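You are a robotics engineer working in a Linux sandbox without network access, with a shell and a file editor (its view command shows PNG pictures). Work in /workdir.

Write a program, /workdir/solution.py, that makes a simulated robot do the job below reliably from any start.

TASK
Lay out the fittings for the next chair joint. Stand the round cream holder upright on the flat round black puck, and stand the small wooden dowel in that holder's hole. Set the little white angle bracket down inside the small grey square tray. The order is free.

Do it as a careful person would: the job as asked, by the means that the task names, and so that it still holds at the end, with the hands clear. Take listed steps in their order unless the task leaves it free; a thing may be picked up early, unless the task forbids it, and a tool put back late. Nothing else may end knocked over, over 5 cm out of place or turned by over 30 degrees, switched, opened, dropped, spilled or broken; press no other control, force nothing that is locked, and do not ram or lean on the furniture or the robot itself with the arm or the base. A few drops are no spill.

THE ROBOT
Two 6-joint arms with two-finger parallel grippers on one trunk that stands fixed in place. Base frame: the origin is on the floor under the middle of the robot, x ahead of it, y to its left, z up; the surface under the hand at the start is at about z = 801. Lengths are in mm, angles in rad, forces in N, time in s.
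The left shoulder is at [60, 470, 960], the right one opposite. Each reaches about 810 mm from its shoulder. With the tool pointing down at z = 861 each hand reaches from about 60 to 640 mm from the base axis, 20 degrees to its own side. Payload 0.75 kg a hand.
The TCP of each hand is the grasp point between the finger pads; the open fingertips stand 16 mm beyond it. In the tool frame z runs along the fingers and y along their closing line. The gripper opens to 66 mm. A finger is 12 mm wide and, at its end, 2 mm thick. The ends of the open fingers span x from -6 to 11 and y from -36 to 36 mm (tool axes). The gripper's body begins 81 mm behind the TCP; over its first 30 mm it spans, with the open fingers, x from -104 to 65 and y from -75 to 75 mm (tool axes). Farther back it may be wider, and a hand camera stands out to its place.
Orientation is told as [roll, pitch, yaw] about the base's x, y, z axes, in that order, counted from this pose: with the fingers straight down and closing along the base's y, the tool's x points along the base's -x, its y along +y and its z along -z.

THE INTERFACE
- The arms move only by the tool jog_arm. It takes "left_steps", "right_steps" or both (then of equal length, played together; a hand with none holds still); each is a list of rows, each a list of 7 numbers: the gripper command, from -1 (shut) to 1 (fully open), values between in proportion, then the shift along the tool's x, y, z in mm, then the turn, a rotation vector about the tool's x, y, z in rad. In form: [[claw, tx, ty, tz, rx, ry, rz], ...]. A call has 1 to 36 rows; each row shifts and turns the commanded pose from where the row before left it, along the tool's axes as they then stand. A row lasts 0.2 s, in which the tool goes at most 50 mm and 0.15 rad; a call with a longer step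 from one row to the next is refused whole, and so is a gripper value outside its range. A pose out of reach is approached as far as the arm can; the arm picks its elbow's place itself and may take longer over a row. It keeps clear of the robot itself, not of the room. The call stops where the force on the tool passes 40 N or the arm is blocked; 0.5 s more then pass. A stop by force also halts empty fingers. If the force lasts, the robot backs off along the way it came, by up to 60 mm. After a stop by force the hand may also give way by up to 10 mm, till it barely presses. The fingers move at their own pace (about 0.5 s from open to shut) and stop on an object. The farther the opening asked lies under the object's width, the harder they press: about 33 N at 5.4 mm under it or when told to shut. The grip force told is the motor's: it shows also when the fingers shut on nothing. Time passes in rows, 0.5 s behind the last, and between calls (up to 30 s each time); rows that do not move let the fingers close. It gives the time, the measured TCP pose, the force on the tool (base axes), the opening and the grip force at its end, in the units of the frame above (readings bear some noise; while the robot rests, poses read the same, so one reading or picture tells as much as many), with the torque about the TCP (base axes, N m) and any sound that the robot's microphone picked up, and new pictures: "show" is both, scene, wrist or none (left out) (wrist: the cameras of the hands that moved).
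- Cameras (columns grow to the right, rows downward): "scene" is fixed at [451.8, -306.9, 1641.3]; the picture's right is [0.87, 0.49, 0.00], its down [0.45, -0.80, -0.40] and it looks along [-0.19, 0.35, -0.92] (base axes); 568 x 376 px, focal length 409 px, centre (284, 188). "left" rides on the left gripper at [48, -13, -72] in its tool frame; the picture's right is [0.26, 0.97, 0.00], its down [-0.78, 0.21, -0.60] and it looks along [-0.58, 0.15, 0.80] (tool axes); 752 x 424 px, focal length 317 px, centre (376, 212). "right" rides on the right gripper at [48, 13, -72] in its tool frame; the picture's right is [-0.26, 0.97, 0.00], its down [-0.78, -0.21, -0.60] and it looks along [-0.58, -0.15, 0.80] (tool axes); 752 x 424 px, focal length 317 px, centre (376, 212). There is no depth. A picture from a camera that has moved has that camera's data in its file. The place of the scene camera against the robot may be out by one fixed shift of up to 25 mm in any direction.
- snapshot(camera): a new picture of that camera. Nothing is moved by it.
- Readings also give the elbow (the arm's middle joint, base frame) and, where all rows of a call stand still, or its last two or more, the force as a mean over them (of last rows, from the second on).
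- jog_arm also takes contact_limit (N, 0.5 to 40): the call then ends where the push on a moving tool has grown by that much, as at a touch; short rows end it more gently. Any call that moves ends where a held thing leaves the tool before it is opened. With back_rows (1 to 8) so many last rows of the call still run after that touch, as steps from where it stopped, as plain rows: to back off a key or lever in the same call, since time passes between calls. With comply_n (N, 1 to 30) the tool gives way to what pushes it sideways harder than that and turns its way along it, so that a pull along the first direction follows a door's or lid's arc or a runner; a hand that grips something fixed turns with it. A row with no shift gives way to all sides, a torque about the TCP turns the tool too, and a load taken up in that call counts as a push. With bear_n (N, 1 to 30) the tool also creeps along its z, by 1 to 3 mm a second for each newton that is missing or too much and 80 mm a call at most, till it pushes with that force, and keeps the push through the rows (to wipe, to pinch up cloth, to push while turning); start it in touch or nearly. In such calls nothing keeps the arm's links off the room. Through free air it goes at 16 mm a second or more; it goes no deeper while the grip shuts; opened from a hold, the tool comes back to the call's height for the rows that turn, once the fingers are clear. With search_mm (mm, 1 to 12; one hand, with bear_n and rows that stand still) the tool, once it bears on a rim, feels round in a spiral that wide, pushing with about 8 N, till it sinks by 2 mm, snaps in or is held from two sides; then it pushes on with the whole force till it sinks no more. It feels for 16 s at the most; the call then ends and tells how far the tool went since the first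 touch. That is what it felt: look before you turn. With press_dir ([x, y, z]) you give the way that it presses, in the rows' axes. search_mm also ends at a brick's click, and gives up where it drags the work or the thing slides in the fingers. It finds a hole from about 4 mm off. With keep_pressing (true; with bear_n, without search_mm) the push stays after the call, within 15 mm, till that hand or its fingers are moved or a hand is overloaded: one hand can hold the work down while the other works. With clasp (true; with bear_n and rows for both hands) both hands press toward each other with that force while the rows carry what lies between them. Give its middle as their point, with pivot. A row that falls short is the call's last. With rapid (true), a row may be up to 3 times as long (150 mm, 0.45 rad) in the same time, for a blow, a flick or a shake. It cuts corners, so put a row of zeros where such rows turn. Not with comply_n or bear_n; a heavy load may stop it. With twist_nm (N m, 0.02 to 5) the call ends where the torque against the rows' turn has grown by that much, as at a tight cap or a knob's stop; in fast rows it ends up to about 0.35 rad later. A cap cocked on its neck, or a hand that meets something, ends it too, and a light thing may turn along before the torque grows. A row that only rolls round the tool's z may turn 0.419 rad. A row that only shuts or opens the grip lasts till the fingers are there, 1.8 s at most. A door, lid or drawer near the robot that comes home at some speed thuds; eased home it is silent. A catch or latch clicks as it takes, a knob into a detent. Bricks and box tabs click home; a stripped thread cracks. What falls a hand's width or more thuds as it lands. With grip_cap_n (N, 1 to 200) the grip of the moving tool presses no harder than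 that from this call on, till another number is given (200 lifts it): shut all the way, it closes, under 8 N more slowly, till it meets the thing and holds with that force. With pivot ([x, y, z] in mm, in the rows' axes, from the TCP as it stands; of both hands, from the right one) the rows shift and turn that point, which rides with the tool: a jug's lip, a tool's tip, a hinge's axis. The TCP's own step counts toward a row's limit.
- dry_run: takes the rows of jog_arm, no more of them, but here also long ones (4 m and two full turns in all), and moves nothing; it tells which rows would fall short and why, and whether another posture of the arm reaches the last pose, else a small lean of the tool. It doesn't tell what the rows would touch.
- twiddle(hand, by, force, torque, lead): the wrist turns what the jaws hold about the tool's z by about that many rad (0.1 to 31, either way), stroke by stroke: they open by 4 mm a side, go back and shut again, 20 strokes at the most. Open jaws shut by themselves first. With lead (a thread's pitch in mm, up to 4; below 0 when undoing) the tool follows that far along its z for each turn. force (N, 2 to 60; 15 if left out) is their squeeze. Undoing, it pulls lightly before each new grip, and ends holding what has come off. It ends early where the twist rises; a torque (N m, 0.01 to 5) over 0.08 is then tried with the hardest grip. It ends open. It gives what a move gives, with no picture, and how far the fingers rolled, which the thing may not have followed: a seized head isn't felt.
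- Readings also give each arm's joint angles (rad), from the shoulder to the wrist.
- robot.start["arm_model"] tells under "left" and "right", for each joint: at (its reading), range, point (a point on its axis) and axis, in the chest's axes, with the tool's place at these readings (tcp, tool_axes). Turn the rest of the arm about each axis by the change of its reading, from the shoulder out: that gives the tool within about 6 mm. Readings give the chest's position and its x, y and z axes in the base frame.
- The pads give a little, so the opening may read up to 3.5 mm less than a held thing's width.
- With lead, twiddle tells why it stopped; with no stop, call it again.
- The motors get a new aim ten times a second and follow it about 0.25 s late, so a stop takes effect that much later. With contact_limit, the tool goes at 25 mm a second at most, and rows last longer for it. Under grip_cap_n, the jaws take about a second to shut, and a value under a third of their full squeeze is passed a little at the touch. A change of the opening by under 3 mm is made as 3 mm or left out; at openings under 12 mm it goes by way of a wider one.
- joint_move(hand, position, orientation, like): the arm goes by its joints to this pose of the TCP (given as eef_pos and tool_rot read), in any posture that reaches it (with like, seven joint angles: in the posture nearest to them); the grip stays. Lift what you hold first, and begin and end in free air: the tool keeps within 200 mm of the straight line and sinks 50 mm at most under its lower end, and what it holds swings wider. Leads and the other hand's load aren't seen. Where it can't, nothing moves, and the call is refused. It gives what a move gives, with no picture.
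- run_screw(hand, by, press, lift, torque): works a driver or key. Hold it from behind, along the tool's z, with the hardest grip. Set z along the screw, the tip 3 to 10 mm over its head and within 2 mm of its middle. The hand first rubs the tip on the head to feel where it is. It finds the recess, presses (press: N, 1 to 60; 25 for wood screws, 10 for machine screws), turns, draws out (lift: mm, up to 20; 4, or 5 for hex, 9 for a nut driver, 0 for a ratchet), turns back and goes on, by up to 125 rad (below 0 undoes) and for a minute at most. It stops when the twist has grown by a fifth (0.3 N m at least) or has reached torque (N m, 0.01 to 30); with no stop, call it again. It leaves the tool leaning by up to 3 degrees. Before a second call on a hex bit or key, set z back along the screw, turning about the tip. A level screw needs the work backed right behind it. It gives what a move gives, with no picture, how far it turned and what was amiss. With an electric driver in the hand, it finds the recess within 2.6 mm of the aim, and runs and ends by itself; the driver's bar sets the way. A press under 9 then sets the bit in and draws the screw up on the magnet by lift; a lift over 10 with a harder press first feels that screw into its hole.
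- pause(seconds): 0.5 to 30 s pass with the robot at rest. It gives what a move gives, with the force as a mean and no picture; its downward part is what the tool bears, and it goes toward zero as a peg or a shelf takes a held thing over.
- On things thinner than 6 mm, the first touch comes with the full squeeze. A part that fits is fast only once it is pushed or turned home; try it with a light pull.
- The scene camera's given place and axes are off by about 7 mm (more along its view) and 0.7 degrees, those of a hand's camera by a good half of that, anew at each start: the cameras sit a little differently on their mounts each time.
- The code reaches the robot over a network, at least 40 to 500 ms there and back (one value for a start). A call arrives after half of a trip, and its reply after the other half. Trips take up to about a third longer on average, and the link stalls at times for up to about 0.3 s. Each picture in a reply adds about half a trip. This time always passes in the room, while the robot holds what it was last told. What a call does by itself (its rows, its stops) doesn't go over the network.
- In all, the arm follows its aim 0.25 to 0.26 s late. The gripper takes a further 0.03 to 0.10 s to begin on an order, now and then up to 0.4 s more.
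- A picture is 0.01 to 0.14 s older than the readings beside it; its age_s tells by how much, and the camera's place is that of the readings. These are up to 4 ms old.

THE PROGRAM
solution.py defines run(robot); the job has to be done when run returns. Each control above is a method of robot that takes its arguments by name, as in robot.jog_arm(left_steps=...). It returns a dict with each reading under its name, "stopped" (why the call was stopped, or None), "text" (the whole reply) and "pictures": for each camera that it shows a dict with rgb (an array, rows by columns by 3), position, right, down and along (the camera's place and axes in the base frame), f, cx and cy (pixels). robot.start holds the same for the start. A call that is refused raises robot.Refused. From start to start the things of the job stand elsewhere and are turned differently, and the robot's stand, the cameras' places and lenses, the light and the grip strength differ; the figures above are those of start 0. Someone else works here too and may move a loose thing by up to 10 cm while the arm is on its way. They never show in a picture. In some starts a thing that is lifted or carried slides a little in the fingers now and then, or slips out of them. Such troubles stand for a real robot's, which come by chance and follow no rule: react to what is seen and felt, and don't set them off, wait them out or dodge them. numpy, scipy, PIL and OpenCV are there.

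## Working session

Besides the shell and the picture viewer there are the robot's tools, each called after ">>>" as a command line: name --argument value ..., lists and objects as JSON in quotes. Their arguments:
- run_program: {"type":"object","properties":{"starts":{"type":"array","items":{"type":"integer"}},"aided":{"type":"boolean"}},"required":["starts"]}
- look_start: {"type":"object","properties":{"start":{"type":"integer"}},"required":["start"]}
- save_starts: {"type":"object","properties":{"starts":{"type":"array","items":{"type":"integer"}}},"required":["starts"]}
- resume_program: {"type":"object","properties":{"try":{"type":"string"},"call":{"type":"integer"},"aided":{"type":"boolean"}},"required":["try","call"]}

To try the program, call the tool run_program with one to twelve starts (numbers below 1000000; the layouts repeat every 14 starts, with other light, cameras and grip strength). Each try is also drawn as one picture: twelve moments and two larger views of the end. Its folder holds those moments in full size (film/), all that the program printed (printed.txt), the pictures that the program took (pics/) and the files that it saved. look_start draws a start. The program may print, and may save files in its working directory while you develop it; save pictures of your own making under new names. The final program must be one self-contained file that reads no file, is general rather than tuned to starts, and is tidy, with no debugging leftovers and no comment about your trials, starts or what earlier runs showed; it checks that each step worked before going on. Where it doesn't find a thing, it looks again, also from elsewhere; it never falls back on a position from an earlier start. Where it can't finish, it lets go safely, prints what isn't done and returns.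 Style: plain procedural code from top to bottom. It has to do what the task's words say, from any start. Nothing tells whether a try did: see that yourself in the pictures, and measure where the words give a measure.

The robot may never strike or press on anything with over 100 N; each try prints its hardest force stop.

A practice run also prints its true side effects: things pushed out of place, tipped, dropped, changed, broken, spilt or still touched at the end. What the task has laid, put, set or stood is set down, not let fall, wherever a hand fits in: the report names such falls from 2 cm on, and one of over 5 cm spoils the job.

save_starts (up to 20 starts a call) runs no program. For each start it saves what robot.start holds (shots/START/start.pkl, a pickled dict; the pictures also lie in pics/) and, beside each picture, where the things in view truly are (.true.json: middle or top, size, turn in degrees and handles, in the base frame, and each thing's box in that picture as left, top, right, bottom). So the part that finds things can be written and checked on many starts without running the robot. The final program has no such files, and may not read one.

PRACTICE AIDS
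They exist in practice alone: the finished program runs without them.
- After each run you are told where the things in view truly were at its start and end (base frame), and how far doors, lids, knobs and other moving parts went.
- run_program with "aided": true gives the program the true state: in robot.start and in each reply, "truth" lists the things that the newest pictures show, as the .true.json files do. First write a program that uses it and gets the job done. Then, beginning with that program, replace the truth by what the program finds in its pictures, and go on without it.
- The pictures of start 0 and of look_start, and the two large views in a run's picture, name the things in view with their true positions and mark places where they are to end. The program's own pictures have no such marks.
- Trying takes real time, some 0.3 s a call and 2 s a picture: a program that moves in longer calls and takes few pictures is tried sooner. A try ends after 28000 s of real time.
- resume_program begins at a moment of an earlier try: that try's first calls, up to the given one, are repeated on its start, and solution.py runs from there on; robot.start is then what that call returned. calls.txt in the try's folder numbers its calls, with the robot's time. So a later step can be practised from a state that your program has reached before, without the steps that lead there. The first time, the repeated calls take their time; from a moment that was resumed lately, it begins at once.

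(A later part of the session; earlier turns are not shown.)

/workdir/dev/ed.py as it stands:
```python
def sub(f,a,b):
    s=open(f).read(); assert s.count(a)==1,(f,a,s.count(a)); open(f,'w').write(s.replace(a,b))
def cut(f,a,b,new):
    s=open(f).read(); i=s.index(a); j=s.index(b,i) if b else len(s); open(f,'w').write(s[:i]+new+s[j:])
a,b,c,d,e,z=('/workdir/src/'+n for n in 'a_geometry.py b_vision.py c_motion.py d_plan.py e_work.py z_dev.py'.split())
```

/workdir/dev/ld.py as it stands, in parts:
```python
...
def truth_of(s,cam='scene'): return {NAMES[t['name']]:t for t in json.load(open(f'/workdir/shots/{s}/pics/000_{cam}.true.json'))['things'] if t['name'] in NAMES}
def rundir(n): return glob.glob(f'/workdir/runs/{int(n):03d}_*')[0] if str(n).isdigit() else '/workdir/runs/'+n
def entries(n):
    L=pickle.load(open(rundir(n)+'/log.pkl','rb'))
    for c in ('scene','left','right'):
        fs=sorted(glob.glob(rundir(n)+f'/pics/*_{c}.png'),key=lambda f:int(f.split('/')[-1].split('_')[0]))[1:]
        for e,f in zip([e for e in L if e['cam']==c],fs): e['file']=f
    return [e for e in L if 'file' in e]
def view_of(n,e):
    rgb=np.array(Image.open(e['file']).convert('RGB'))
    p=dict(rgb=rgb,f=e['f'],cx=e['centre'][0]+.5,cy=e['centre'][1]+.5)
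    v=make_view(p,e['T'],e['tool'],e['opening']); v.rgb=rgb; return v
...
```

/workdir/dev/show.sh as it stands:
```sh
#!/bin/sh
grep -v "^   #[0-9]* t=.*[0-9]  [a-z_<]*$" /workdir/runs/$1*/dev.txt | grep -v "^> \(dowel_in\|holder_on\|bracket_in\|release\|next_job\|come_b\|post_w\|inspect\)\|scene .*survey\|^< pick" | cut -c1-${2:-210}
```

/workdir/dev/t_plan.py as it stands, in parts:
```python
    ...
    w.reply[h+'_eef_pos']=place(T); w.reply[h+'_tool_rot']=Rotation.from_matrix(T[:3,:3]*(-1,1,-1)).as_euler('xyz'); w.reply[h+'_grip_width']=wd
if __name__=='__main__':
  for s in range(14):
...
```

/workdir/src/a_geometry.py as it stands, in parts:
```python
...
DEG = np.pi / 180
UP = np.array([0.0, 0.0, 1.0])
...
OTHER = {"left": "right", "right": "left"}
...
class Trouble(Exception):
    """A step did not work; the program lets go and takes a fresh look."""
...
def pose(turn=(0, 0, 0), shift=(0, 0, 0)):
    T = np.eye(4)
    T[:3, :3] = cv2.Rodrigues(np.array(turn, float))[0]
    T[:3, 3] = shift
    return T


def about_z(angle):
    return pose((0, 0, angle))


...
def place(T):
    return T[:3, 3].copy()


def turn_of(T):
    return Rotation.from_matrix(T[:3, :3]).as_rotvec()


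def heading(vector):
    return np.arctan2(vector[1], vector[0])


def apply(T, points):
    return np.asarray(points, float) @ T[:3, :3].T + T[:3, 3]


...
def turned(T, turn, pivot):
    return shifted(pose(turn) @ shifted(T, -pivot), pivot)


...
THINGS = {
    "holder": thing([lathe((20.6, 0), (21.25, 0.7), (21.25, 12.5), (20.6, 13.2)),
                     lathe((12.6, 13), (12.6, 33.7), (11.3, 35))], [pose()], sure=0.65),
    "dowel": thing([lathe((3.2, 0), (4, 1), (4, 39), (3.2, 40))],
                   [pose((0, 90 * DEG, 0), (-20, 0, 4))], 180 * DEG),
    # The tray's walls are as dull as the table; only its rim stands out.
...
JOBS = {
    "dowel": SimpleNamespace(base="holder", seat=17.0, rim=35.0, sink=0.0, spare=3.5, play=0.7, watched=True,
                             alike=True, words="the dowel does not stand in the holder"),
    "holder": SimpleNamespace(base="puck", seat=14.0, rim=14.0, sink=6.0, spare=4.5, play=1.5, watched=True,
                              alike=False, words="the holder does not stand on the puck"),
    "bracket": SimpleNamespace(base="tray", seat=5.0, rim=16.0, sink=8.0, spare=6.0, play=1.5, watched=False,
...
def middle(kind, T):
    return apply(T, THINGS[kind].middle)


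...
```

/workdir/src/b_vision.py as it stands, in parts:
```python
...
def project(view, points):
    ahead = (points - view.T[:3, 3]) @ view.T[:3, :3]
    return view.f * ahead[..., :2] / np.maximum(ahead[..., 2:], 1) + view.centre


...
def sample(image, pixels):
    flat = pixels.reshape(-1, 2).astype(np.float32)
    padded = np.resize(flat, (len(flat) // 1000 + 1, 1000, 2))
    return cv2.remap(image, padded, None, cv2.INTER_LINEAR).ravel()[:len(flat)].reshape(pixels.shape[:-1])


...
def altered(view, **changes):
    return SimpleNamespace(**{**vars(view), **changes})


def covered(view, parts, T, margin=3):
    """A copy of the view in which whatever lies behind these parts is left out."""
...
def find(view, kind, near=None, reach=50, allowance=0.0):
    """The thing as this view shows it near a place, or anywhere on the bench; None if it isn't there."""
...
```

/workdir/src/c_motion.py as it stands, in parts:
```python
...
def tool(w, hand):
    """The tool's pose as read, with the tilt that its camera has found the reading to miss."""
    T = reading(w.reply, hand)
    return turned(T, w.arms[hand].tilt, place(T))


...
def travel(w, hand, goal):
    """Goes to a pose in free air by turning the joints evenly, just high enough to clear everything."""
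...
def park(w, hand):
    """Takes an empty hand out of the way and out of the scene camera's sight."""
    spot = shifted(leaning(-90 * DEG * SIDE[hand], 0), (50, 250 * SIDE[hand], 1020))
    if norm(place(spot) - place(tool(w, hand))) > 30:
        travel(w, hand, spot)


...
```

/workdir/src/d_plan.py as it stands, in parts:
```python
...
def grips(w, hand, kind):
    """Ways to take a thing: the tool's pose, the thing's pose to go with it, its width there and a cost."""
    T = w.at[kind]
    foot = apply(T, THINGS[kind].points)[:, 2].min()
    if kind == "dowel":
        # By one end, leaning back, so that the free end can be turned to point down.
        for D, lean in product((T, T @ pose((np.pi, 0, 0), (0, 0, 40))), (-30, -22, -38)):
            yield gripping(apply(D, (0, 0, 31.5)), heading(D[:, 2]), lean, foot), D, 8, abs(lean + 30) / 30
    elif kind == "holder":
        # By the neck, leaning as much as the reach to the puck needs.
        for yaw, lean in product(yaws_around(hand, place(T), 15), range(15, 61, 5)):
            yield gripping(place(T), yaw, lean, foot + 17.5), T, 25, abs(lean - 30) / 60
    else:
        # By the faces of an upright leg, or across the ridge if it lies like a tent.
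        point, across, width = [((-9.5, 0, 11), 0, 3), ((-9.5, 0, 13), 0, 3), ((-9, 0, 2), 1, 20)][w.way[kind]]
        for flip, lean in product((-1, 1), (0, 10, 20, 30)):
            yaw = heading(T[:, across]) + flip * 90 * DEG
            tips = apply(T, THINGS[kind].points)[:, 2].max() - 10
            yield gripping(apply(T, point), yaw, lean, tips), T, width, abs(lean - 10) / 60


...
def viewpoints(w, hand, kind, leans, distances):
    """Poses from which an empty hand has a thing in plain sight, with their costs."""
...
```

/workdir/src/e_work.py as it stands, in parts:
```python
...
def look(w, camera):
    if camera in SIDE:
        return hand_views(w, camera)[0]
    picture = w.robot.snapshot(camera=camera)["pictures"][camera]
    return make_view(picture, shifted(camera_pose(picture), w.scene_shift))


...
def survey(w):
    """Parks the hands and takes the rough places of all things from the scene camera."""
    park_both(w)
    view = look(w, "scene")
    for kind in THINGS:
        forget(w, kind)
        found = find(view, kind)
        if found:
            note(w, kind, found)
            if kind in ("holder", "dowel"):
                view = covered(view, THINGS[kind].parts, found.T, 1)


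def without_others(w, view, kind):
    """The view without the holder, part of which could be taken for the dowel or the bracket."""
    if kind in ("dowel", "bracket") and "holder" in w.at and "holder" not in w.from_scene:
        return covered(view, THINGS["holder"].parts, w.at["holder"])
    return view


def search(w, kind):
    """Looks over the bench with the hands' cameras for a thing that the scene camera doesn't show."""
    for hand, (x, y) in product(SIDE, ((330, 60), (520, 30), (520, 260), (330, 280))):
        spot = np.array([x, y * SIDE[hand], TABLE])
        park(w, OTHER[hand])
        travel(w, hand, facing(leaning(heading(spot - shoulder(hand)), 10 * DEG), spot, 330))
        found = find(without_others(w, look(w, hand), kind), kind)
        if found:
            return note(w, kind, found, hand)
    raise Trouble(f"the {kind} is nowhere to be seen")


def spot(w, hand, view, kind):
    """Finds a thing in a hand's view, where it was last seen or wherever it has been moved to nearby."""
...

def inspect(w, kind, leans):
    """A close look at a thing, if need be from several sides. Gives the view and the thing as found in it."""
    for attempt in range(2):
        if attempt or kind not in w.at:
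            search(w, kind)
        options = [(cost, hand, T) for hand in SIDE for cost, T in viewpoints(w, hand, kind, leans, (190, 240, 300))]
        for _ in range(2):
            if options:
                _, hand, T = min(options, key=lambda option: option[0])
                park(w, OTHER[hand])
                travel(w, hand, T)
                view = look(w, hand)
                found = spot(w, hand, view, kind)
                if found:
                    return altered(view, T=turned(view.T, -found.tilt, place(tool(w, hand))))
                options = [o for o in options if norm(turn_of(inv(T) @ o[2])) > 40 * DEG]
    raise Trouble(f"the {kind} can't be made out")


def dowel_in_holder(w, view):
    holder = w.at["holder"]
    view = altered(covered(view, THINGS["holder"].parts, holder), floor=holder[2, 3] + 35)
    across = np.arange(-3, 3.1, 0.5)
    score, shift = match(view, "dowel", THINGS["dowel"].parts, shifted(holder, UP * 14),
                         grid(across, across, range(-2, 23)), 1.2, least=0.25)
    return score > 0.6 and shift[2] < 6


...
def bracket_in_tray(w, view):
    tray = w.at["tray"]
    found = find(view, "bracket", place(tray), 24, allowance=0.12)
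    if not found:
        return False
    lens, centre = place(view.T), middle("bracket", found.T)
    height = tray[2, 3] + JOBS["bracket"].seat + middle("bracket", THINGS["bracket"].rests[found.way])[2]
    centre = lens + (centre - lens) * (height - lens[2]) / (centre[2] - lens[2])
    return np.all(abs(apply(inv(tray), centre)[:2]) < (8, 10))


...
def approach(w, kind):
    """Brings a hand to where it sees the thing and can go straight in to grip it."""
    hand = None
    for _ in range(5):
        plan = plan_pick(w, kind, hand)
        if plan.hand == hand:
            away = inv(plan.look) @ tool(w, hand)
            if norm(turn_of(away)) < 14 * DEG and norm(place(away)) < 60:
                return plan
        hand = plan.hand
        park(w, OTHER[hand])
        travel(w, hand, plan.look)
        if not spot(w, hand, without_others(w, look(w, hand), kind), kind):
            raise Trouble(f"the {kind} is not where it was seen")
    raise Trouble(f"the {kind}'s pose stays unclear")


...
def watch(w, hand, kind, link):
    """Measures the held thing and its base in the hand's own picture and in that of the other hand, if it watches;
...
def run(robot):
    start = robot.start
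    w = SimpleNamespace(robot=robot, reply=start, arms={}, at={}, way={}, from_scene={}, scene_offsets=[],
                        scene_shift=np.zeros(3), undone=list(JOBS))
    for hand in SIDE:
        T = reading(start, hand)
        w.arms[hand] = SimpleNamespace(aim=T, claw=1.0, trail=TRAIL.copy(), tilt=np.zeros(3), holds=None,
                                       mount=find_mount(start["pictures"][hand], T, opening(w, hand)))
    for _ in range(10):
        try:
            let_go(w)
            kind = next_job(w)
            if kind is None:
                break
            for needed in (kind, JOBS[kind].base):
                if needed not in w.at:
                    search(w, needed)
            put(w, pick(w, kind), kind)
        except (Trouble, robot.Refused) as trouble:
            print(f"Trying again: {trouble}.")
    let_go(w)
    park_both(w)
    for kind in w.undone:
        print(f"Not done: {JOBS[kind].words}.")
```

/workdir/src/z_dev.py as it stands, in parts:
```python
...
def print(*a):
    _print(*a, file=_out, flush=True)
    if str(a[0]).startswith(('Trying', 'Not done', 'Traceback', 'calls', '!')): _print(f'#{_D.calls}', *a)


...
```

View /workdir/m.png

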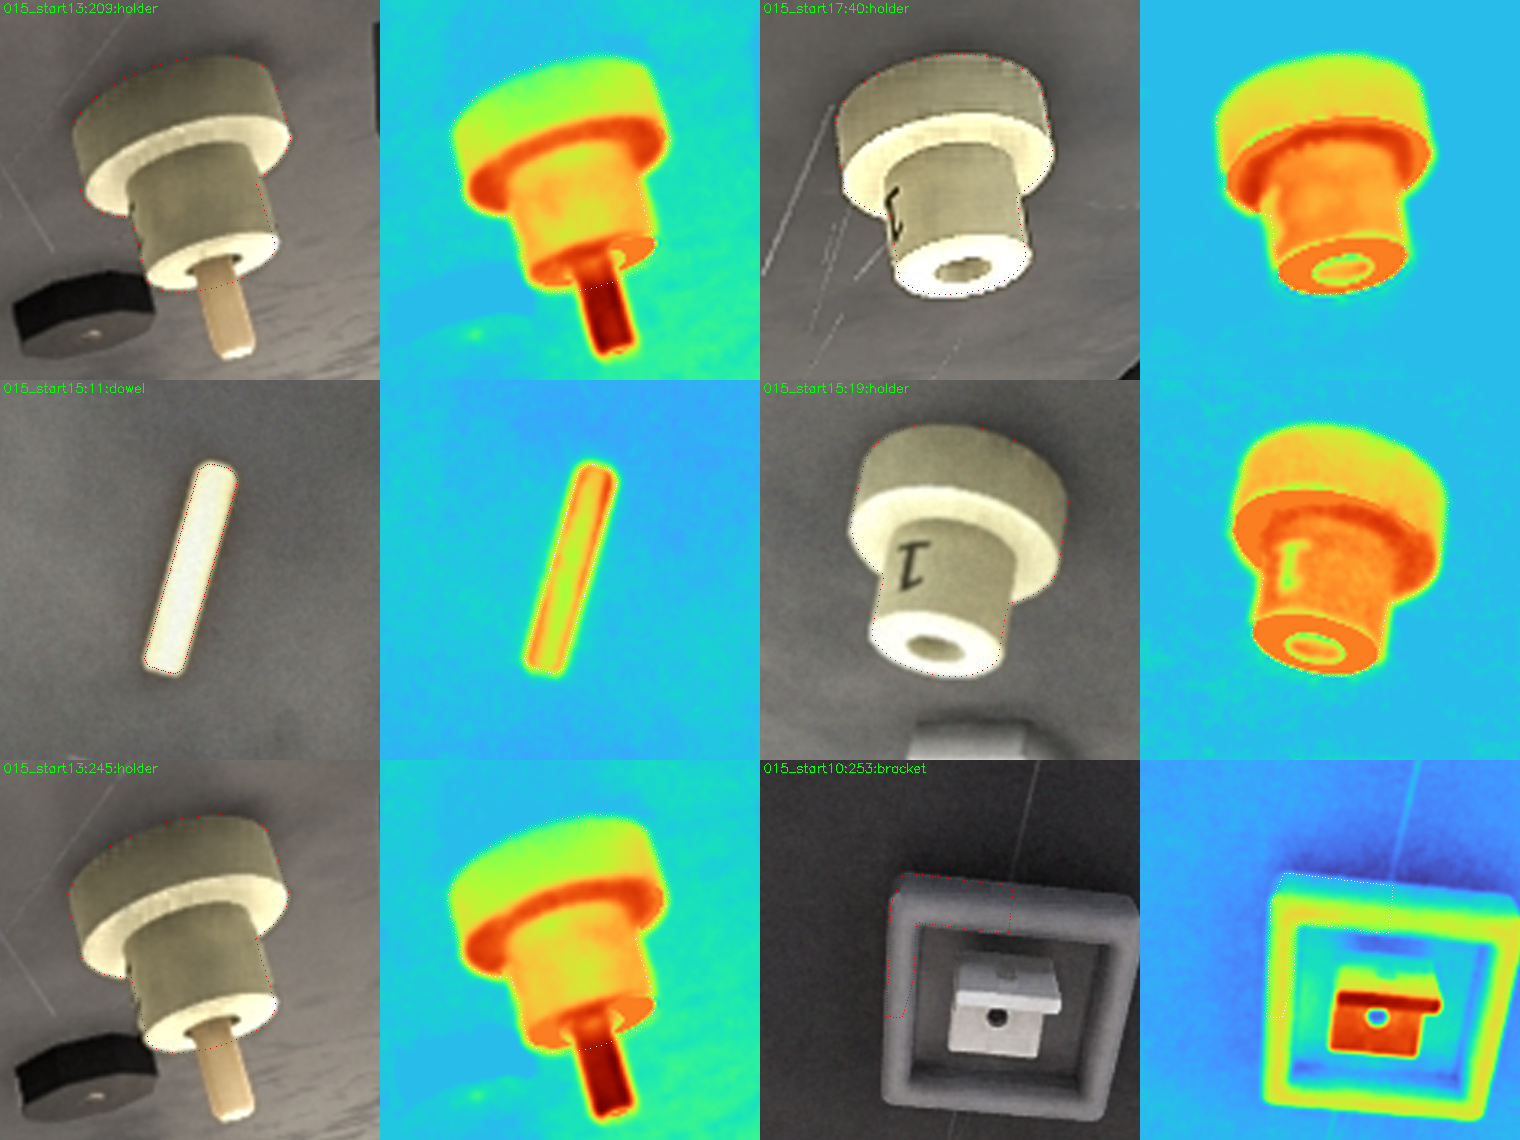

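```bash
cd /workdir/dev; python3 - <<'E'
from ed import *
sub(a,'[pose()], sure=0.65)','[pose()], sure=0.6)')
sub(a,'sink=0.0, spare=3.5','sink=0.0, spare=8.0')
sub(e,'''            if kind in ("holder", "dowel"):
                view = covered(view, THINGS[kind].parts, found.T, 1)''','''            view = covered(view, THINGS[kind].parts, found.T, 1)''')
cut(e,'def without_others','def search','''def without_others(w, view, kind):
    """The view without the larger things of which a part could be taken for this one."""
    for other in {"dowel": ["holder"], "bracket": ["holder", "tray"]}.get(kind, []):
        found = other in w.at and find(view, other, place(w.at[other]))
        if found:
            view = covered(view, THINGS[other].parts, found.T, 2)
    return view


''')
cut(e,'def inspect','def dowel_in_holder','''def inspect(w, kind, leans):
    """A close view that shows a thing whole, with the room over and under it; tries several sides."""
    failed = []
    for _ in range(8):
        if kind not in w.at or len(failed) == 2:
            search(w, kind)
            failed = []
        options = [(cost + sum(5 * (norm(turn_of(inv(T) @ F)) < 40 * DEG) for F in failed), hand, T)
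                   for hand in SIDE for cost, T in viewpoints(w, hand, kind, leans, (190, 240, 300))]
        if not options:
            break
        _, hand, T = min(options, key=lambda option: option[0])
        park(w, OTHER[hand])
        travel(w, hand, T)
        view = look(w, hand)
        found = spot(w, hand, view, kind)
        if not found:
            failed.append(T)
            continue
        room = apply(found.T, THINGS[kind].points) + np.multiply.outer([-14, 0, 20], UP)[:, None]
        if sample(view.free, project(view, room)).mean() > 0.97:
            return altered(view, T=turned(view.T, -found.tilt, place(tool(w, hand))))
    raise Trouble(f"the {kind} can't be made out")


''')
sub(e,'''    found = find(view, "bracket", place(tray), 24, allowance=0.12)''','''    found = find(covered(view, THINGS["tray"].parts, tray, 1), "bracket", place(tray), 24, allowance=0.15)''')
sub(e,'''            raise Trouble(f"the {kind} is not where it was seen")
    raise Trouble(f"the {kind}'s pose''','''            search(w, kind)
            hand = None
    raise Trouble(f"the {kind}'s pose''')
sub(e,'''            for needed in (kind, JOBS[kind].base):
                if needed not in w.at:
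                    search(w, needed)
''','''            if kind == "holder":
                inspect(w, "puck", (20, 30, 40))
            if kind not in w.at:
                search(w, kind)
''')
E
cd ..; for s in 13 14 15 16; do echo == $s; dev/show.sh 015_start$s 260 | awk '/^> put dowel/{p=1} /^< next_job/{p=0} p' | grep -v "^  find\|^>" | head -60; done
```

```text
== 13
== 14
== 15
== 16
```

```bash
cd /workdir; for s in 14 15; do echo == $s; dev/show.sh 015_start$s 250 | awk '/^> put/{n++} n==1' | head -90; done
```

```text
== 14
> put left dowel
  fit #35 dowel 0.98 | [ 1.2  1.  -0.2][-0.6  0.7  0. ] come_beside<put
       dowel [315.9 201.9 876.2] true [318. 202. 879.] err [-2.1 -0.1 -2.8]
  find #35 left holder 0.1s 0.76 way 0 [320.   61.1 810.4] tilt [ 2.1  0.5 -0. ] true [322.  64. 819.] err [-2.  -2.9 -8.6] spot<come_beside<put
  find #38 right holder 0.0s 0.72 way 0 [305.8  51.4 788.6] tilt [-4.9 -1.8 -0. ] true [322.  64. 819.] err [-16.2 -12.6 -30.4] post_watcher<put
  fit #40 dowel 0.99 #40 dowel 0.95 #40 holder 0.34 #40 holder 0.68 | [ 0.  -0.1 -0.7][-0.5  0.5  0. ] [ 0.3  1.6 -1.6][-0.2 -0.2  0.4] [-1.1  1.8 -4.7][-0.1  1.7 -0. ] watch<put
       dowel [319.7  57.2 867.1] true [321.  59. 871.] err [-1.3 -1.8 -3.9]
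       holder [321.   59.7 814.3] true [322.  64. 819.] err [-1.  -4.3 -4.7]
  fit #40 dowel 0.99 #40 dowel 0.97 #40 holder 0.34 #40 holder 0.73 | [ 0.  -0.1 -0.7][-0.7  0.6  0. ] [ 0.3  1.8 -1.5][-0.2 -0.2  0.5] [-2.4  3.8 -5.7][-0.   1.5 -0.1] watch<put
       dowel [319.7  57.2 867.1] true [321.  59. 871.] err [-1.3 -1.8 -3.9]
       holder [321.   59.9 814.4] true [322.  64. 819.] err [-1.  -4.1 -4.6]
   #65 lower [326.3  66.7 855.3] 2.9/33.0 2.2/32.4 2.1/31.6 0.9/30.3 0.2/28.6 0.2/28.2 0.4/26.5 0.8/26.1 0.7/26.2 0.7/25.1 0.6/24.0 0.9/22.4 1.0/22.2 1.1/21.1 1.2/19.7 0.5/19.7 0.6/19.2 0.7/19.2 1.0/19.1 1.1/19.1 1.1/19.0 0.9/18.9 0.8/18.8 0.7/18.8 0
  fit #67 dowel 0.99 #67 dowel 0.97 #67 holder 0.52 #67 holder 0.79 | [0.2 0.3 0.1][-0.1  0.  -0. ] [0.1 0.4 0.7][-0.1 -0.   0.1] [-2.   2.  -4.2][ 0.3  0.3 -0. ] watch<put
       dowel [321.5  59.7 864.9] true [323.  61. 868.] err [-1.5 -1.3 -3.1]
       holder [320.8  60.6 815.1] true [322.  64. 819.] err [-1.2 -3.4 -3.9]
  fit #67 dowel 0.99 #67 dowel 0.97 #67 holder 0.52 #67 holder 0.75 | [0.1 0.2 0. ][-0.3  0.2 -0. ] [-0.1  0.   0.4][-0.2 -0.   0.4] [-1.8  1.  -3.8][ 0.5  0.9 -0.1] watch<put
       dowel [321.4  59.6 864.8] true [323.  61. 868.] err [-1.6 -1.4 -3.2]
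       holder [320.6  60.2 814.9] true [322.  64. 819.] err [-1.4 -3.8 -4.1]
   #88 lower [325.9  66.8 855.7] 1.6/29.3 1.1/28.0 0.9/27.2 0.8/25.4 1.0/24.5 0.9/24.5 0.7/24.5 0.1/24.0 0.1/23.0 0.5/20.1 1.0/19.4 1.0/19.2 0.9/19.0 0.7/18.9 0.5/18.8 1.1/18.8 1.1/18.8 1.0/18.7 1.0/18.7 0.8/18.7 0.7/18.4 F [-5.5, -0.4, 7.7] put
  fit #90 dowel 0.99 #90 dowel 0.97 #90 holder 0.56 #90 holder 0.77 | [0.1 0.2 0.2][ 0.1 -0.1 -0. ] [-0.2  0.6  0.1][0.2 0.4 0.1] [ 0.   0.7 -1.7][-0.4 -0.4 -0. ] watch<put
       dowel [320.9  61.6 864.7] true [322.  63. 868.] err [-1.1 -1.4 -3.3]
       holder [320.5  61.  815. ] true [322.  64. 819.] err [-1.5 -3.  -4. ]
  fit #90 dowel 0.99 #90 dowel 0.97 #90 holder 0.56 #90 holder 0.77 | [0.1 0.2 0.2][ 0.1 -0.1 -0. ] [-0.2  0.5  0.1][0.2 0.4 0.2] [ 0.   0.6 -1.7][-0.3 -0.4 -0. ] watch<put
       dowel [320.8  61.6 864.7] true [322.  63. 868.] err [-1.2 -1.4 -3.3]
       holder [320.5  60.9 815. ] true [322.  64. 819.] err [-1.5 -3.1 -4. ]
   #117 lower [326.3  66.9 855.7] 1.0/29.2 1.0/28.8 0.7/28.8 1.0/29.2 1.6/28.6 1.6/28.3 1.5/28.2 1.1/28.2 0.3/26.9 0.4/26.7 0.8/25.8 0.9/24.8 1.1/23.4 1.2/22.4 1.1/22.5 0.6/20.9 0.6/19.4 0.7/19.0 2.3/18.9 2.0/18.3 1.9/18.2 1.6/18.2 1.3/18.5 0.8/18.6 
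  fit #119 dowel 0.99 #119 dowel 0.97 #119 holder 0.34 #119 holder 0.72 | [ 0.  0. -0.][-0.3  0.1  0. ] [-0.6  0.1 -0.7][-0.4 -0.4  0.4] [ 0.8 -2.8  0.4][ 0.6  1.4 -0.1] watch<put
       dowel [321.3  61.3 866.7] true [322.  62. 870.] err [-0.7 -0.7 -3.3]
       holder [320.2  60.9 814.3] true [321.  65. 819.] err [-0.8 -4.1 -4.7]
  fit #119 dowel 0.99 #119 dowel 0.97 #119 holder 0.34 #119 holder 0.73 | [ 0.   0.  -0.1][-0.3  0.  -0. ] [-0.7  0.1 -0.7][-0.4 -0.3  0.5] [ 0.7 -2.6  0.2][ 0.5  1.3 -0.1] watch<put
       dowel [321.2  61.3 866.6] true [322.  62. 870.] err [-0.8 -0.7 -3.4]
       holder [320.2  60.9 814.3] true [321.  65. 819.] err [-0.8 -4.1 -4.7]
   #138 lower [325.5  68.1 855.1] 1.3/32.8 1.3/32.7 0.9/31.8 0.3/30.5 0.5/27.9 0.3/27.7 0.2/27.4 0.2/25.6 0.2/24.0 0.2/22.3 0.3/19.4 0.8/19.2 0.8/19.2 0.8/19.2 0.8/19.2 0.7/19.2 0.6/19.1 0.6/19.1 0.5/19.1 F [-2.6, 1.4, 10.3] put
  fit #140 dowel 0.99 #140 dowel 0.97 #140 holder 0.56 #140 holder 0.76 | [ 0.   0.1 -0. ][-0.3  0.3 -0. ] [-0.6  0.5  0.7][-0.   0.4  0.1] [-1.5  1.6 -0.7][-0.   0.2 -0. ] watch<put
       dowel [318.7  61.1 865.9] true [320.  62. 869.] err [-1.3 -0.9 -3.1]
       holder [319.3  61.8 815. ] true [321.  65. 819.] err [-1.7 -3.2 -4. ]
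  fit #140 dowel 0.99 #140 dowel 0.97 #140 holder 0.56 #140 holder 0.76 | [ 0.  0. -0.][-0.3  0.3  0. ] [-0.6  0.4  0.7][-0.   0.5  0.2] [-1.6  1.7 -0.8][-0.   0.2 -0. ] watch<put
       dowel [318.7  61.  865.8] true [320.  62. 869.] err [-1.3 -1.  -3.2]
       holder [319.3  61.8 815. ] true [321.  65. 819.] err [-1.7 -3.2 -4. ]
   #166 lower [324.3  67.7 855.8] 0.7/30.5 0.6/28.4 1.0/26.6 1.2/26.6 1.2/26.6 1.2/26.4 0.6/26.0 0.2/25.1 0.0/24.9 1.1/23.4 1.0/21.7 1.1/20.8 1.3/19.4 0.5/19.2 0.3/18.7 1.1/18.6 1.2/18.6 1.2/18.6 1.2/18.6 1.2/18.6 1.1/18.5 1.1/18.5 0.9/18.5 0.7/18.5 
  fit #168 dowel 0.99 #168 dowel 0.97 #168 holder 0.56 #168 holder 0.76 | [0.1 0.2 0.1][ 0.1 -0.2 -0. ] [0.  0.8 0.2][ 0.1  0.2 -0.1] [ 0.6 -0.3 -0.1][-0.1 -0.3  0. ] watch<put
       dowel [320.   62.4 866.5] true [321.  63. 870.] err [-1.  -0.6 -3.5]
       holder [320.   62.6 815.1] true [321.  65. 819.] err [-1.  -2.4 -3.9]
  fit #168 dowel 0.99 #168 dowel 0.97 #168 holder 0.56 #168 holder 0.76 | [0.2 0.2 0.1][ 0.1 -0.2 -0. ] [0.  0.8 0.1][ 0.1  0.2 -0. ] [ 0.7 -0.3 -0.1][-0.1 -0.3 -0. ] watch<put
       dowel [320.   62.4 866.6] true [321.  63. 870.] err [-1.  -0.6 -3.4]
       holder [320.   62.6 815.1] true [321.  65. 819.] err [-1.  -2.4 -3.9]
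   #186 lower [325.9  67.8 855.8] 0.4/31.3 0.4/28.2 0.3/26.2 0.1/25.1 0.2/24.1 1.1/22.1 1.2/22.1 1.0/19.7 1.1/20.0 1.0/19.5 1.0/18.8 0.9/18.8 0.7/18.7 0.1/18.5 0.2/18.4 0.6/18.6 0.7/18.5 0.8/18.5 F [-11.4, 9.2, 8.3] put
  fit #188 dowel 0.99 #188 dowel 0.97 #188 holder 0.47 #188 holder 0.71 | [0.1 0.1 0. ][-0.1  0.2  0. ] [-0.2 -0.9 -0.5][-0.2  0.  -0. ] [ 0.2 -0.9  0.2][0.3 0.6 0. ] watch<put
       dowel [320.4  61.9 866.9] true [322.  62. 870.] err [-1.6 -0.1 -3.1]
       holder [320.   61.6 814.6] true [321.  65. 819.] err [-1.  -3.4 -4.4]
  fit #188 dowel 0.99 #188 dowel 0.97 #188 holder 0.47 #188 holder 0.71 | [0.1 0.2 0. ][-0.2  0.3  0. ] [-0.2 -0.9 -0.5][-0.2 -0.   0. ] [ 0.  -0.7  0.2][ 0.4  0.7 -0. ] watch<put
       dowel [320.4  61.9 866.9] true [322.  62. 870.] err [-1.6 -0.1 -3.1]
       holder [320.   61.6 814.6] true [321.  65. 819.] err [-1.  -3.4 -4.4]
   #213 lower [324.6  68.2 855.3] 0.9/32.2 0.9/31.3 2.2/30.8 0.5/28.7 0.5/28.1 0.5/25.8 0.3/25.6 0.7/24.5 0.2/22.1 0.2/21.6 0.3/17.8 0.2/15.8 1.8/14.4 1.2/13.8 0.3/12.8 0.2/12.6 0.6/9.5 1.2/7.2 1.1/6.1 1.1/5.8 0.6/6.1 0.2/5.3 0.6/4.3 0.2/1.9 0.6/-0.3
  find #228 left holder 0.1s 0.89 way 0 [320.9  65.7 816.7] tilt [-0.3  0.3 -0. ] true [320.  64. 819.] err [ 0.9  1.7 -2.3] spot<inspect<next_job
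< dowel_in_holder = True
< holder_on_puck = False
< next_job = holder
> pick holder
  find #234 right holder 0.0s 0.88 way 0 [314.   51.1 806.1] tilt [-2.5 -1.6 -0. ] true [320.  64. 819.] err [ -6.  -12.9 -12.9] spot<approach<pick
  fit #237 holder 0.82 | [0.8 3.8 0.2][-0.2 -0.4 -4.2] refine<pick
       holder [312.4  58.6 809.1] true [320.  64. 819.] err [-7.6 -5.4 -9.9]
  fit #240 holder 0.91 | [3.5 0.3 2.1][ 0.2 -0.6 -4.1] refine<pick
       holder [315.5  59.1 811.4] true [320.  64. 819.] err [-4.5 -4.9 -7.6]
   #252 lower [315.   56.6 829.5] 5.6/10.1 2.1/9.6 0.3/9.7 2.2/9.7 2.2/9.2 0.8/5.8 0.2/5.1 0.8/5.3 0.6/5.0 0.6/4.3 0.8/2.4 1.6/-2.4 F [-4.9, -7.4, 4.3] pick
== 15
> put left dowel
  fit #56 dowel 0.97 | [0.2 0.  2.5][ 0.1 -0.4  0. ] come_beside<put
       dowel [329.1 172.8 887.5] true [339. 174. 897.] err [-9.9 -1.2 -9.5]
  find #56 left holder 0.0s 0.76 way 0 [385.4  87.5 812.2] tilt [ 1.7  0.2 -0. ] true [400.  77. 819.] err [-14.6  10.5  -6.8] spot<come_beside<put
  find #59 right holder 0.1s 0.89 way 0 [384.9  95.3 839. ] tilt [ 1.5 -3.2 -0. ] true [400.  77. 819.] err [-15.1  18.3  20. ] post_watcher<put
  fit #61 dowel 0.98 #61 dowel 0.96 #61 holder 0.28 #61 holder 0.88 | [0.2 1.8 1.5][ 2.3 -0.6 -0. ] [ 7.  -5.9 -4.9][ 0.5 -0.1  0.1] [ 4.6 -8.1 -5.8][-0.4 -0.   0.1] watch<put
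       dowel [385.7  87.  867.2] true [394.  87. 876.] err [-8.3  0.  -8.8]
       holder [392.7  78.7 810.3] true [400.  77. 819.] err [-7.3  1.7 -8.7]
  fit #61 dowel 0.98 #61 dowel 0.96 #61 holder 0.29 #61 holder 0.88 | [0.2 1.7 1.6][ 3.2 -0.8 -0. ] [ 7.1 -5.6 -4.9][ 0.5  0.  -0.3] [ 4.2 -8.  -5.6][-0.4 -0.1  0.2] watch<put
       dowel [385.7  87.1 867.3] true [394.  87. 876.] err [-8.3  0.1 -8.7]
       holder [392.8  79.  810.4] true [400.  77. 819.] err [-7.2  2.  -8.6]
  fit #63 dowel 0.98 #63 dowel 0.97 #63 holder 0.45 #63 holder 0.81 | [0.1 0.4 0.1][ 0.1  0.1 -0. ] [ 0.1  0.3 -2.8][ 0.3 -0.3  0. ] [-7.7 -2.3  1.4][ 0.4  0.7 -0.2] watch<put
       dowel [394.   79.1 860.6] true [403.  79. 870.] err [-9.   0.1 -9.4]
       holder [392.9  78.6 807.7] true [400.  77. 819.] err [ -7.1   1.6 -11.3]
  fit #63 dowel 0.98 #63 dowel 0.97 #63 holder 0.45 #63 holder 0.81 | [0.1 0.5 0.1][-0.2  0.2 -0. ] [ 0.1  0.4 -2.8][ 0.4 -0.3  0.3] [-7.4 -2.2  1.2][ 0.3  0.8 -0.2] watch<put
       dowel [394.   79.2 860.6] true [403.  79. 870.] err [-9.   0.2 -9.4]
       holder [392.9  78.6 807.7] true [400.  77. 819.] err [ -7.1   1.6 -11.3]
   #90 lower [395.1  85.3 843.8] 2.3/31.8 2.7/31.4 2.5/31.1 0.4/29.0 1.1/28.2 1.0/27.9 1.0/27.7 0.5/27.3 0.6/27.2 1.0/26.7 0.9/26.4 0.6/26.3 0.1/25.5 0.6/22.8 1.2/21.8 1.2/21.3 1.0/20.7 0.2/20.9 0.2/20.5 0.7/20.5 0.9/20.5 0.9/20.5 0.9/20.4 0.9/20.4 0
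  fit #92 dowel 0.98 #92 dowel 0.97 #92 holder 0.74 #92 holder 0.85 | [0.  0.3 0.3][ 0.6 -0.2  0. ] [-1.1 -0.5  2.3][ 0.1 -0.   0.5] [ 5.3 -0.1 -5.3][-0.8 -0.6 -0.1] watch<put
       dowel [391.8  78.  857.3] true [401.  78. 866.] err [-9.2 -0.  -8.7]
       holder [391.4  77.6 810. ] true [400.  77. 819.] err [-8.6  0.6 -9. ]
  fit #92 dowel 0.98 #92 dowel 0.97 #92 holder 0.74 #92 holder 0.85 | [0.  0.3 0.2][ 0.4 -0.2  0. ] [-1.1 -0.5  2.3][ 0.1 -0.   0.5] [ 5.1 -0.2 -5. ][-0.7 -0.6 -0.1] watch<put
       dowel [391.8  77.9 857.2] true [401.  78. 866.] err [-9.2 -0.1 -8.8]
       holder [391.4  77.6 810.1] true [400.  77. 819.] err [-8.6  0.6 -8.9]
   #116 lower [393.9  84.4 845.9] 1.2/28.0 1.5/28.1 2.2/28.0 2.0/27.8 0.5/25.7 1.0/25.3 1.5/25.9 1.7/24.9 1.4/25.4 0.5/25.5 0.5/23.7 0.4/22.3 0.4/20.7 1.2/18.5 1.6/18.4 2.0/18.1 2.1/18.1 2.1/18.0 1.7/18.0 1.4/17.9 0.5/17.8 0.3/17.8 0.1/17.8 0.3/18.0 
  fit #118 dowel 0.98 #118 dowel 0.97 #118 holder 0.55 #118 holder 0.88 | [0.1 0.3 0.1][-0.4 -0.   0. ] [-1.2 -0.4  0.5][ 0.1 -0.1 -0.4] [ 2.1 -0.4 -2.2][-0.8 -0.4  0.1] watch<put
       dowel [390.6  77.2 861.5] true [400.  77. 870.] err [-9.4  0.2 -8.5]
       holder [390.2  77.  810.6] true [399.  77. 819.] err [-8.8 -0.  -8.4]
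  fit #118 dowel 0.98 #118 dowel 0.97 #118 holder 0.54 #118 holder 0.87 | [0.1 0.3 0.1][-0.4  0.   0. ] [-1.2 -0.4  0.5][ 0.  -0.1 -0.3] [ 2.2 -0.3 -2.2][-0.7 -0.5  0.1] watch<put
       dowel [390.6  77.2 861.5] true [400.  77. 870.] err [-9.4  0.2 -8.5]
       holder [390.2  77.  810.6] true [399.  77. 819.] err [-8.8  0.  -8.4]
   #144 lower [392.6  83.6 846.4] 0.9/30.8 1.7/30.6 1.4/30.3 1.8/29.9 0.1/27.7 0.2/27.5 0.1/27.3 0.5/27.2 1.0/26.0 0.3/24.8 1.3/21.8 1.0/22.4 1.0/22.2 0.9/21.1 0.3/20.7 0.5/20.5 0.6/19.1 0.9/17.7 0.9/17.7 1.1/17.6 1.2/17.6 1.1/17.6 0.9/17.5 0.7/17.5 
  fit #146 dowel 0.98 #146 dowel 0.97 #146 holder 0.50 #146 holder 0.88 | [-0.  -0.1 -0.1][-0.3  0.1  0. ] [ 0.5 -0.1 -0.1][-0.2 -0.2 -0.2] [ 0.2 -0.6 -0.9][-0.1 -0.3  0. ] watch<put
       dowel [390.5  76.7 861.2] true [400.  76. 870.] err [-9.5  0.7 -8.8]
       holder [390.5  77.  810.5] true [399.  77. 819.] err [-8.5 -0.  -8.5]
  fit #146 dowel 0.98 #146 dowel 0.97 #146 holder 0.50 #146 holder 0.88 | [-0.  -0.1 -0.1][-0.3  0.1  0. ] [ 0.5 -0.1 -0.2][-0.2 -0.1 -0.1] [ 0.1 -0.6 -0.9][-0.1 -0.3 -0. ] watch<put
       dowel [390.5  76.7 861.2] true [400.  76. 870.] err [-9.5  0.7 -8.8]
       holder [390.5  77.  810.4] true [399.  77. 819.] err [-8.5 -0.  -8.6]
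   #174 lower [393.3  84.5 846.3] 1.7/31.1 2.2/30.8 2.2/30.8 0.9/30.0 0.1/29.1 0.9/28.3 1.3/27.9 1.3/27.9 0.8/28.3 0.6/28.5 0.3/27.2 0.2/24.8 0.0/24.0 0.9/23.4 1.3/22.5 1.3/22.3 0.3/21.6 0.4/21.2 0.5/20.6 0.6/17.9 0.5/17.8 0.6/17.8 1.1/17.7 1.2/17.6 
  fit #176 dowel 0.98 #176 dowel 0.97 #176 holder 0.49 #176 holder 0.87 | [0.1 0.2 0. ][-0.6  0.2  0. ] [ 0.4 -0.2 -0.1][-0.1 -0.1  0.3] [-0.6 -0.6 -0.3][-0.3 -0.3 -0.1] watch<put
       dowel [390.9  78.3 862. ] true [400.  78. 871.] err [-9.1  0.3 -9. ]
       holder [390.7  77.1 810.3] true [399.  77. 819.] err [-8.3  0.1 -8.7]
  fit #176 dowel 0.98 #176 dowel 0.97 #176 holder 0.49 #176 holder 0.87 | [ 0.1  0.2 -0. ][-0.8  0.2  0. ] [ 0.4 -0.2 -0.1][-0.1 -0.1  0.3] [-0.5 -0.6 -0.3][-0.3 -0.3 -0.1] watch<put
       dowel [390.8  78.3 862. ] true [400.  78. 871.] err [-9.2  0.3 -9. ]
       holder [390.7  77.1 810.3] true [399.  77. 819.] err [-8.3  0.1 -8.7]
   #210 lower [392.2  83.3 846.3] 1.7/32.6 1.8/32.3 1.2/32.3 0.7/31.0 0.8/30.7 0.8/30.6 0.8/30.5 0.7/30.2 0.4/30.0 0.3/28.5 0.4/26.3 1.2/25.3 1.2/24.8 1.1/24.4 1.3/22.1 1.0/21.6 0.9/21.4 1.4/21.1 1.8/20.1 0.7/19.9 0.7/20.0 0.7/19.9 0.8/19.8 0.8/19.6 
  fit #212 dowel 0.98 #212 dowel 0.97 #212 holder 0.53 #212 holder 0.87 | [-0.  -0.1 -0.1][-0.3  0.   0. ] [-1.2  1.   0. ][-0.1 -0.   0.4] [ 0.4 -0.4 -0.4][-0.1 -0.3 -0.2] watch<put
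       dowel [390.1  76.6 861.9] true [399.  76. 871.] err [-8.9  0.6 -9.1]
       holder [389.4  78.2 810.3] true [398.  78. 819.] err [-8.6  0.2 -8.7]
  fit #212 dowel 0.98 #212 dowel 0.97 #212 holder 0.52 #212 holder 0.87 | [-0.  -0.1 -0.1][-0.4  0.1  0. ] [-1.2  1.  -0.1][-0.2 -0.1  0.3] [ 0.3 -0.5 -0.4][-0.2 -0.2 -0.1] watch<put
       dowel [390.1  76.6 861.9] true [399.  76. 871.] err [-8.9  0.6 -9.1]
       holder [389.4  78.2 810.2] true [398.  78. 819.] err [-8.6  0.2 -8.8]
   #254 lower [392.4  84.3 846.4] 3.8/33.7 3.6/32.8 0.8/29.6 0.8/29.2 0.7/28.9 0.7/28.8 0.7/28.7 0.7/28.7 0.4/28.6 0.4/28.7 0.8/28.2 1.0/27.5 1.2/27.6 1.1/27.6 0.2/26.5 0.4/26.1 0.5/24.7 0.5/23.4 0.4/22.1 0.7/20.0 0.8/19.1 0.8/18.9 1.9/16.9 1.6/16.8 
  find #269 left holder 0.1s 0.84 way 0 [394.1  87.9 810.9] tilt [ 1.2 -0.5 -0. ] true [400.  78. 819.] err [-5.9  9.9 -8.1] spot<inspect<next_job
< dowel_in_holder = True
< holder_on_puck = False
< next_job = holder
> pick holder
  find #272 left holder 0.1s 0.79 way 0 [393.3  88.8 811.2] tilt [ 1.3  0.  -0. ] true [400.  78. 819.] err [-6.7 10.8 -7.8] spot<approach<pick
  fit #276 holder 0.77 | [-1.1 -5.4 -2.3][-0.2 -0.6  6.1] refine<pick
       holder [392.2  82.  810.7] true [400.  78. 819.] err [-7.8  4.  -8.3]
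  fit #279 holder 0.87 | [ 0.8 -1.9  1.8][-0.8 -0.2  0.3] refine<pick
       holder [392.5  80.2 812.5] true [400.  78. 819.] err [-7.5  2.2 -6.5]
   #290 lower [393.4  84.7 830.3] 5.7/10.2 5.4/8.3 2.8/8.0 0.9/7.3 1.2/6.0 1.8/5.2 2.6/5.3 1.5/3.1 1.6/2.2 0.6/1.3 0.3/0.1 F [4.0, -0.9, 6.1] pick
```

```bash
cd /workdir/dev; cat > replay.py <<'E'
from ld import *
import copy
def world(e):
    return SimpleNamespace(reply=e['reply'],arms={h:SimpleNamespace(**copy.deepcopy(a)) for h,a in e['arms'].items()},at=copy.deepcopy(e['at']),way=dict(e['way']),from_scene={})
def replay(run,kinds=('dowel',)):
    global hand_views
    E=entries(run); out=[]; link=None
    for i,e in enumerate(E):
        if e['who'].startswith('post_watcher'):
            hand=OTHER[e['cam']]; kind=e['arms'][hand]['holds']; link=None
            if kind not in kinds: continue
            base=JOBS[kind].base; v=view_of(run,e); f=find(v,base,place(e['at'][base]))
            if not f: continue
            period=THINGS[base].period; yaw=heading(e['at'][base][:,0])-heading(f.T[:,0])
            link=inv(f.T@about_z(np.round(yaw/period)*period if period else yaw))@v.T; w=world(e)
        elif e['who'].startswith('watch') and link is not None and e['arms'][e['cam']]['holds'] in kinds:
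            w.reply=e['reply']; vs=[view_of(run,e),view_of(run,E[i+1])]
            vs[0].T=tool(w,hand)@w.arms[hand].mount; hand_views=lambda *a:vs
            try: link=watch(w,hand,kind,link)
            except Trouble as t: print(run,e['call'],t); continue
            tr=e['truth']; H=tool(w,hand)@w.arms[hand].grip
            if kind in tr and base in tr:
                d=(middle(kind,H)-middle(base,w.at[base]))-(np.array(tr[kind]['centre'])-tr[base]['centre'])
                out.append([e['call'],*d,*(H[:2,2]/DEG)])
    return np.array(out)
if __name__=='__main__':
    A=[]
    for run in sorted(r.split('/')[-1] for p in sys.argv[2:] for r in glob.glob('/workdir/runs/'+p+'*')):
        o=replay(run,(sys.argv[1],))
        if len(o): print(run,len(o),'mean',o[:,1:].mean(0),'sd',o[:,1:4].std(0)); A.append(o[:,1:4].mean(0))
    print('rms',np.sqrt((np.array(A)**2).mean(0)))
E
time python3 replay.py dowel 014 015
```

```text
Traceback (most recent call last):
  File "/workdir/dev/replay.py", line 29, in <module>
    o=replay(run,(sys.argv[1],))
  File "/workdir/dev/replay.py", line 19, in replay
    try: link=watch(w,hand,kind,link)
              ~~~~~^^^^^^^^^^^^^^^^^^
  File "/workdir/src/e_work.py", line 221, in watch
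    own, *others = hand_views(w, hand, OTHER[hand]) if job.watched else hand_views(w, hand)
                   ~~~~~~~~~~^^^^^^^^^^^^^^^^^^^^^^
  File "/workdir/src/e_work.py", line 8, in hand_views
    w.reply = w.robot.jog_arm(show="wrist", **still)
              ^^^^^^^
AttributeError: 'types.SimpleNamespace' object has no attribute 'robot'

real	0m0.609s
user	0m0.676s
sys	0m0.078s
```

```bash
cd /workdir/dev; sed -i 's/^    global hand_views$/    import ld/; s/hand_views=lambda \*a:vs/ld.hand_views=lambda *a:vs/' replay.py; time python3 replay.py dowel 014 015;  time python3 replay.py holder 014 015
```

```text
014_start1 6 mean [-0.55  0.03  0.25  0.78 -0.38] sd [0.41 0.24 0.33]
014_start2 3 mean [-0.68 -3.59 -2.47  0.36 -0.51] sd [0.67 4.86 2.33]
014_start3 2 mean [-0.64  0.12 -0.11  0.14  1.38] sd [0.11 0.3  0.28]
014_start4 2 mean [-0.79  0.57 -0.41  0.45 -0.02] sd [0.33 0.31 0.13]
014_start5 3 mean [-0.43  0.25 -0.16 -0.03  0.28] sd [0.36 0.03 0.14]
014_start6 2 mean [ 0.82 -0.35 -0.06 -0.11 -1.36] sd [0.37 0.03 0.17]
015_start10 2 mean [-0.53 -0.32  0.14  1.65  1.93] sd [0.01 0.27 0.14]
015_start11 2 mean [-0.35  0.55  0.3   0.1   0.49] sd [0.23 0.54 0.09]
015_start12 2 mean [-1.08  0.9  -0.13  0.63  0.65] sd [0.05 0.22 0.18]
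015_start13 6 mean [ 0.42 -2.37 -1.82  0.21 -0.59] sd [1.09 4.22 1.7 ]
015_start14 7 mean [-0.27  1.62  0.26 -0.35 -0.16] sd [0.32 0.41 0.15]
015_start15 7 mean [-0.52 -0.32 -0.07 -0.28 -0.42] sd [0.16 0.56 0.22]
015_start16 15 mean [-8.96 -1.14  3.86 -0.16 -0.01] sd [3.58 3.83 1.76]
015_start17 4 mean [-0.38  0.88  0.2   1.07  0.89] sd [0.24 0.42 0.35]
015_start18 2 mean [-0.38 -0.56 -0.29  0.04  1.59] sd [0.25 0.34 0.03]
015_start7 3 mean [-0.1  -0.41 -0.47  0.09  0.12] sd [0.23 0.15 0.13]
015_start8 2 mean [-0.32 -0.62 -0.46  0.03 -0.34] sd [0.19 0.6  0.28]
015_start9 2 mean [-0.36 -0.34  0.06  0.64  0.89] sd [0.31 0.55 0.12]
rms [2.18 1.2  1.19]
014_start1 2 mean [ 0.1   0.45 -0.1  -0.3   0.36] sd [0.11 0.27 0.1 ]
014_start2 2 mean [-0.43  0.16 -0.01  0.89  0.42] sd [0.18 0.02 0.15]
014_start3 2 mean [ 0.41 -0.96 -0.03 -0.14  0.58] sd [0.37 0.32 0.2 ]
014_start4 2 mean [-0.14  0.79  0.13  0.2  -0.43] sd [0.11 0.28 0.13]
014_start5 3 mean [-2.75  1.49  2.05  0.57 -0.4 ] sd [2.6  1.39 2.65]
014_start6 2 mean [-1.38 -0.71  0.06  0.33  0.27] sd [0.23 0.46 0.04]
015_start10 2 mean [-0.49 -0.49  0.68 -0.45 -0.05] sd [0.37 0.3  0.06]
015_start11 2 mean [ 0.98 -1.07 -0.87  0.25  0.83] sd [0.74 0.51 0.38]
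015_start12 2 mean [-0.87 -0.57 -0.5   0.05  0.37] sd [0.2  0.01 0.01]
015_start13 2 mean [-0.61  0.29  0.15  0.58 -1.47] sd [0.24 0.25 0.02]
015_start14 2 mean [-0.94 -1.37 -0.96  0.06 -0.65] sd [0.25 0.07 0.12]
015_start15 2 mean [ 0.21  0.47 -0.16  0.44 -0.52] sd [0.16 0.32 0.06]
015_start16 2 mean [-0.46  0.32  0.18  0.92  0.77] sd [0.36 0.12 0.48]
015_start17 3 mean [-0.35 -0.66  0.17 -0.47 -0.7 ] sd [0.45 0.33 0.8 ]
015_start18 2 mean [ 0.19  0.37  0.45 -0.19 -0.76] sd [0.47 0.24 0.02]
015_start7 2 mean [-0.06  0.57  0.06  0.38 -1.62] sd [0.07 0.19 0.31]
015_start8 3 mean [ 0.25 -0.24  0.05  0.57  1.03] sd [0.49 0.59 0.35]
015_start9 2 mean [ 0.03  0.51 -0.3   0.42 -0.74] sd [0.17 0.12 0.08]
rms [0.87 0.73 0.63]
real	0m13.715s
user	0m13.724s
sys	0m0.096s

real	0m12.618s
user	0m12.673s
sys	0m0.080s
```

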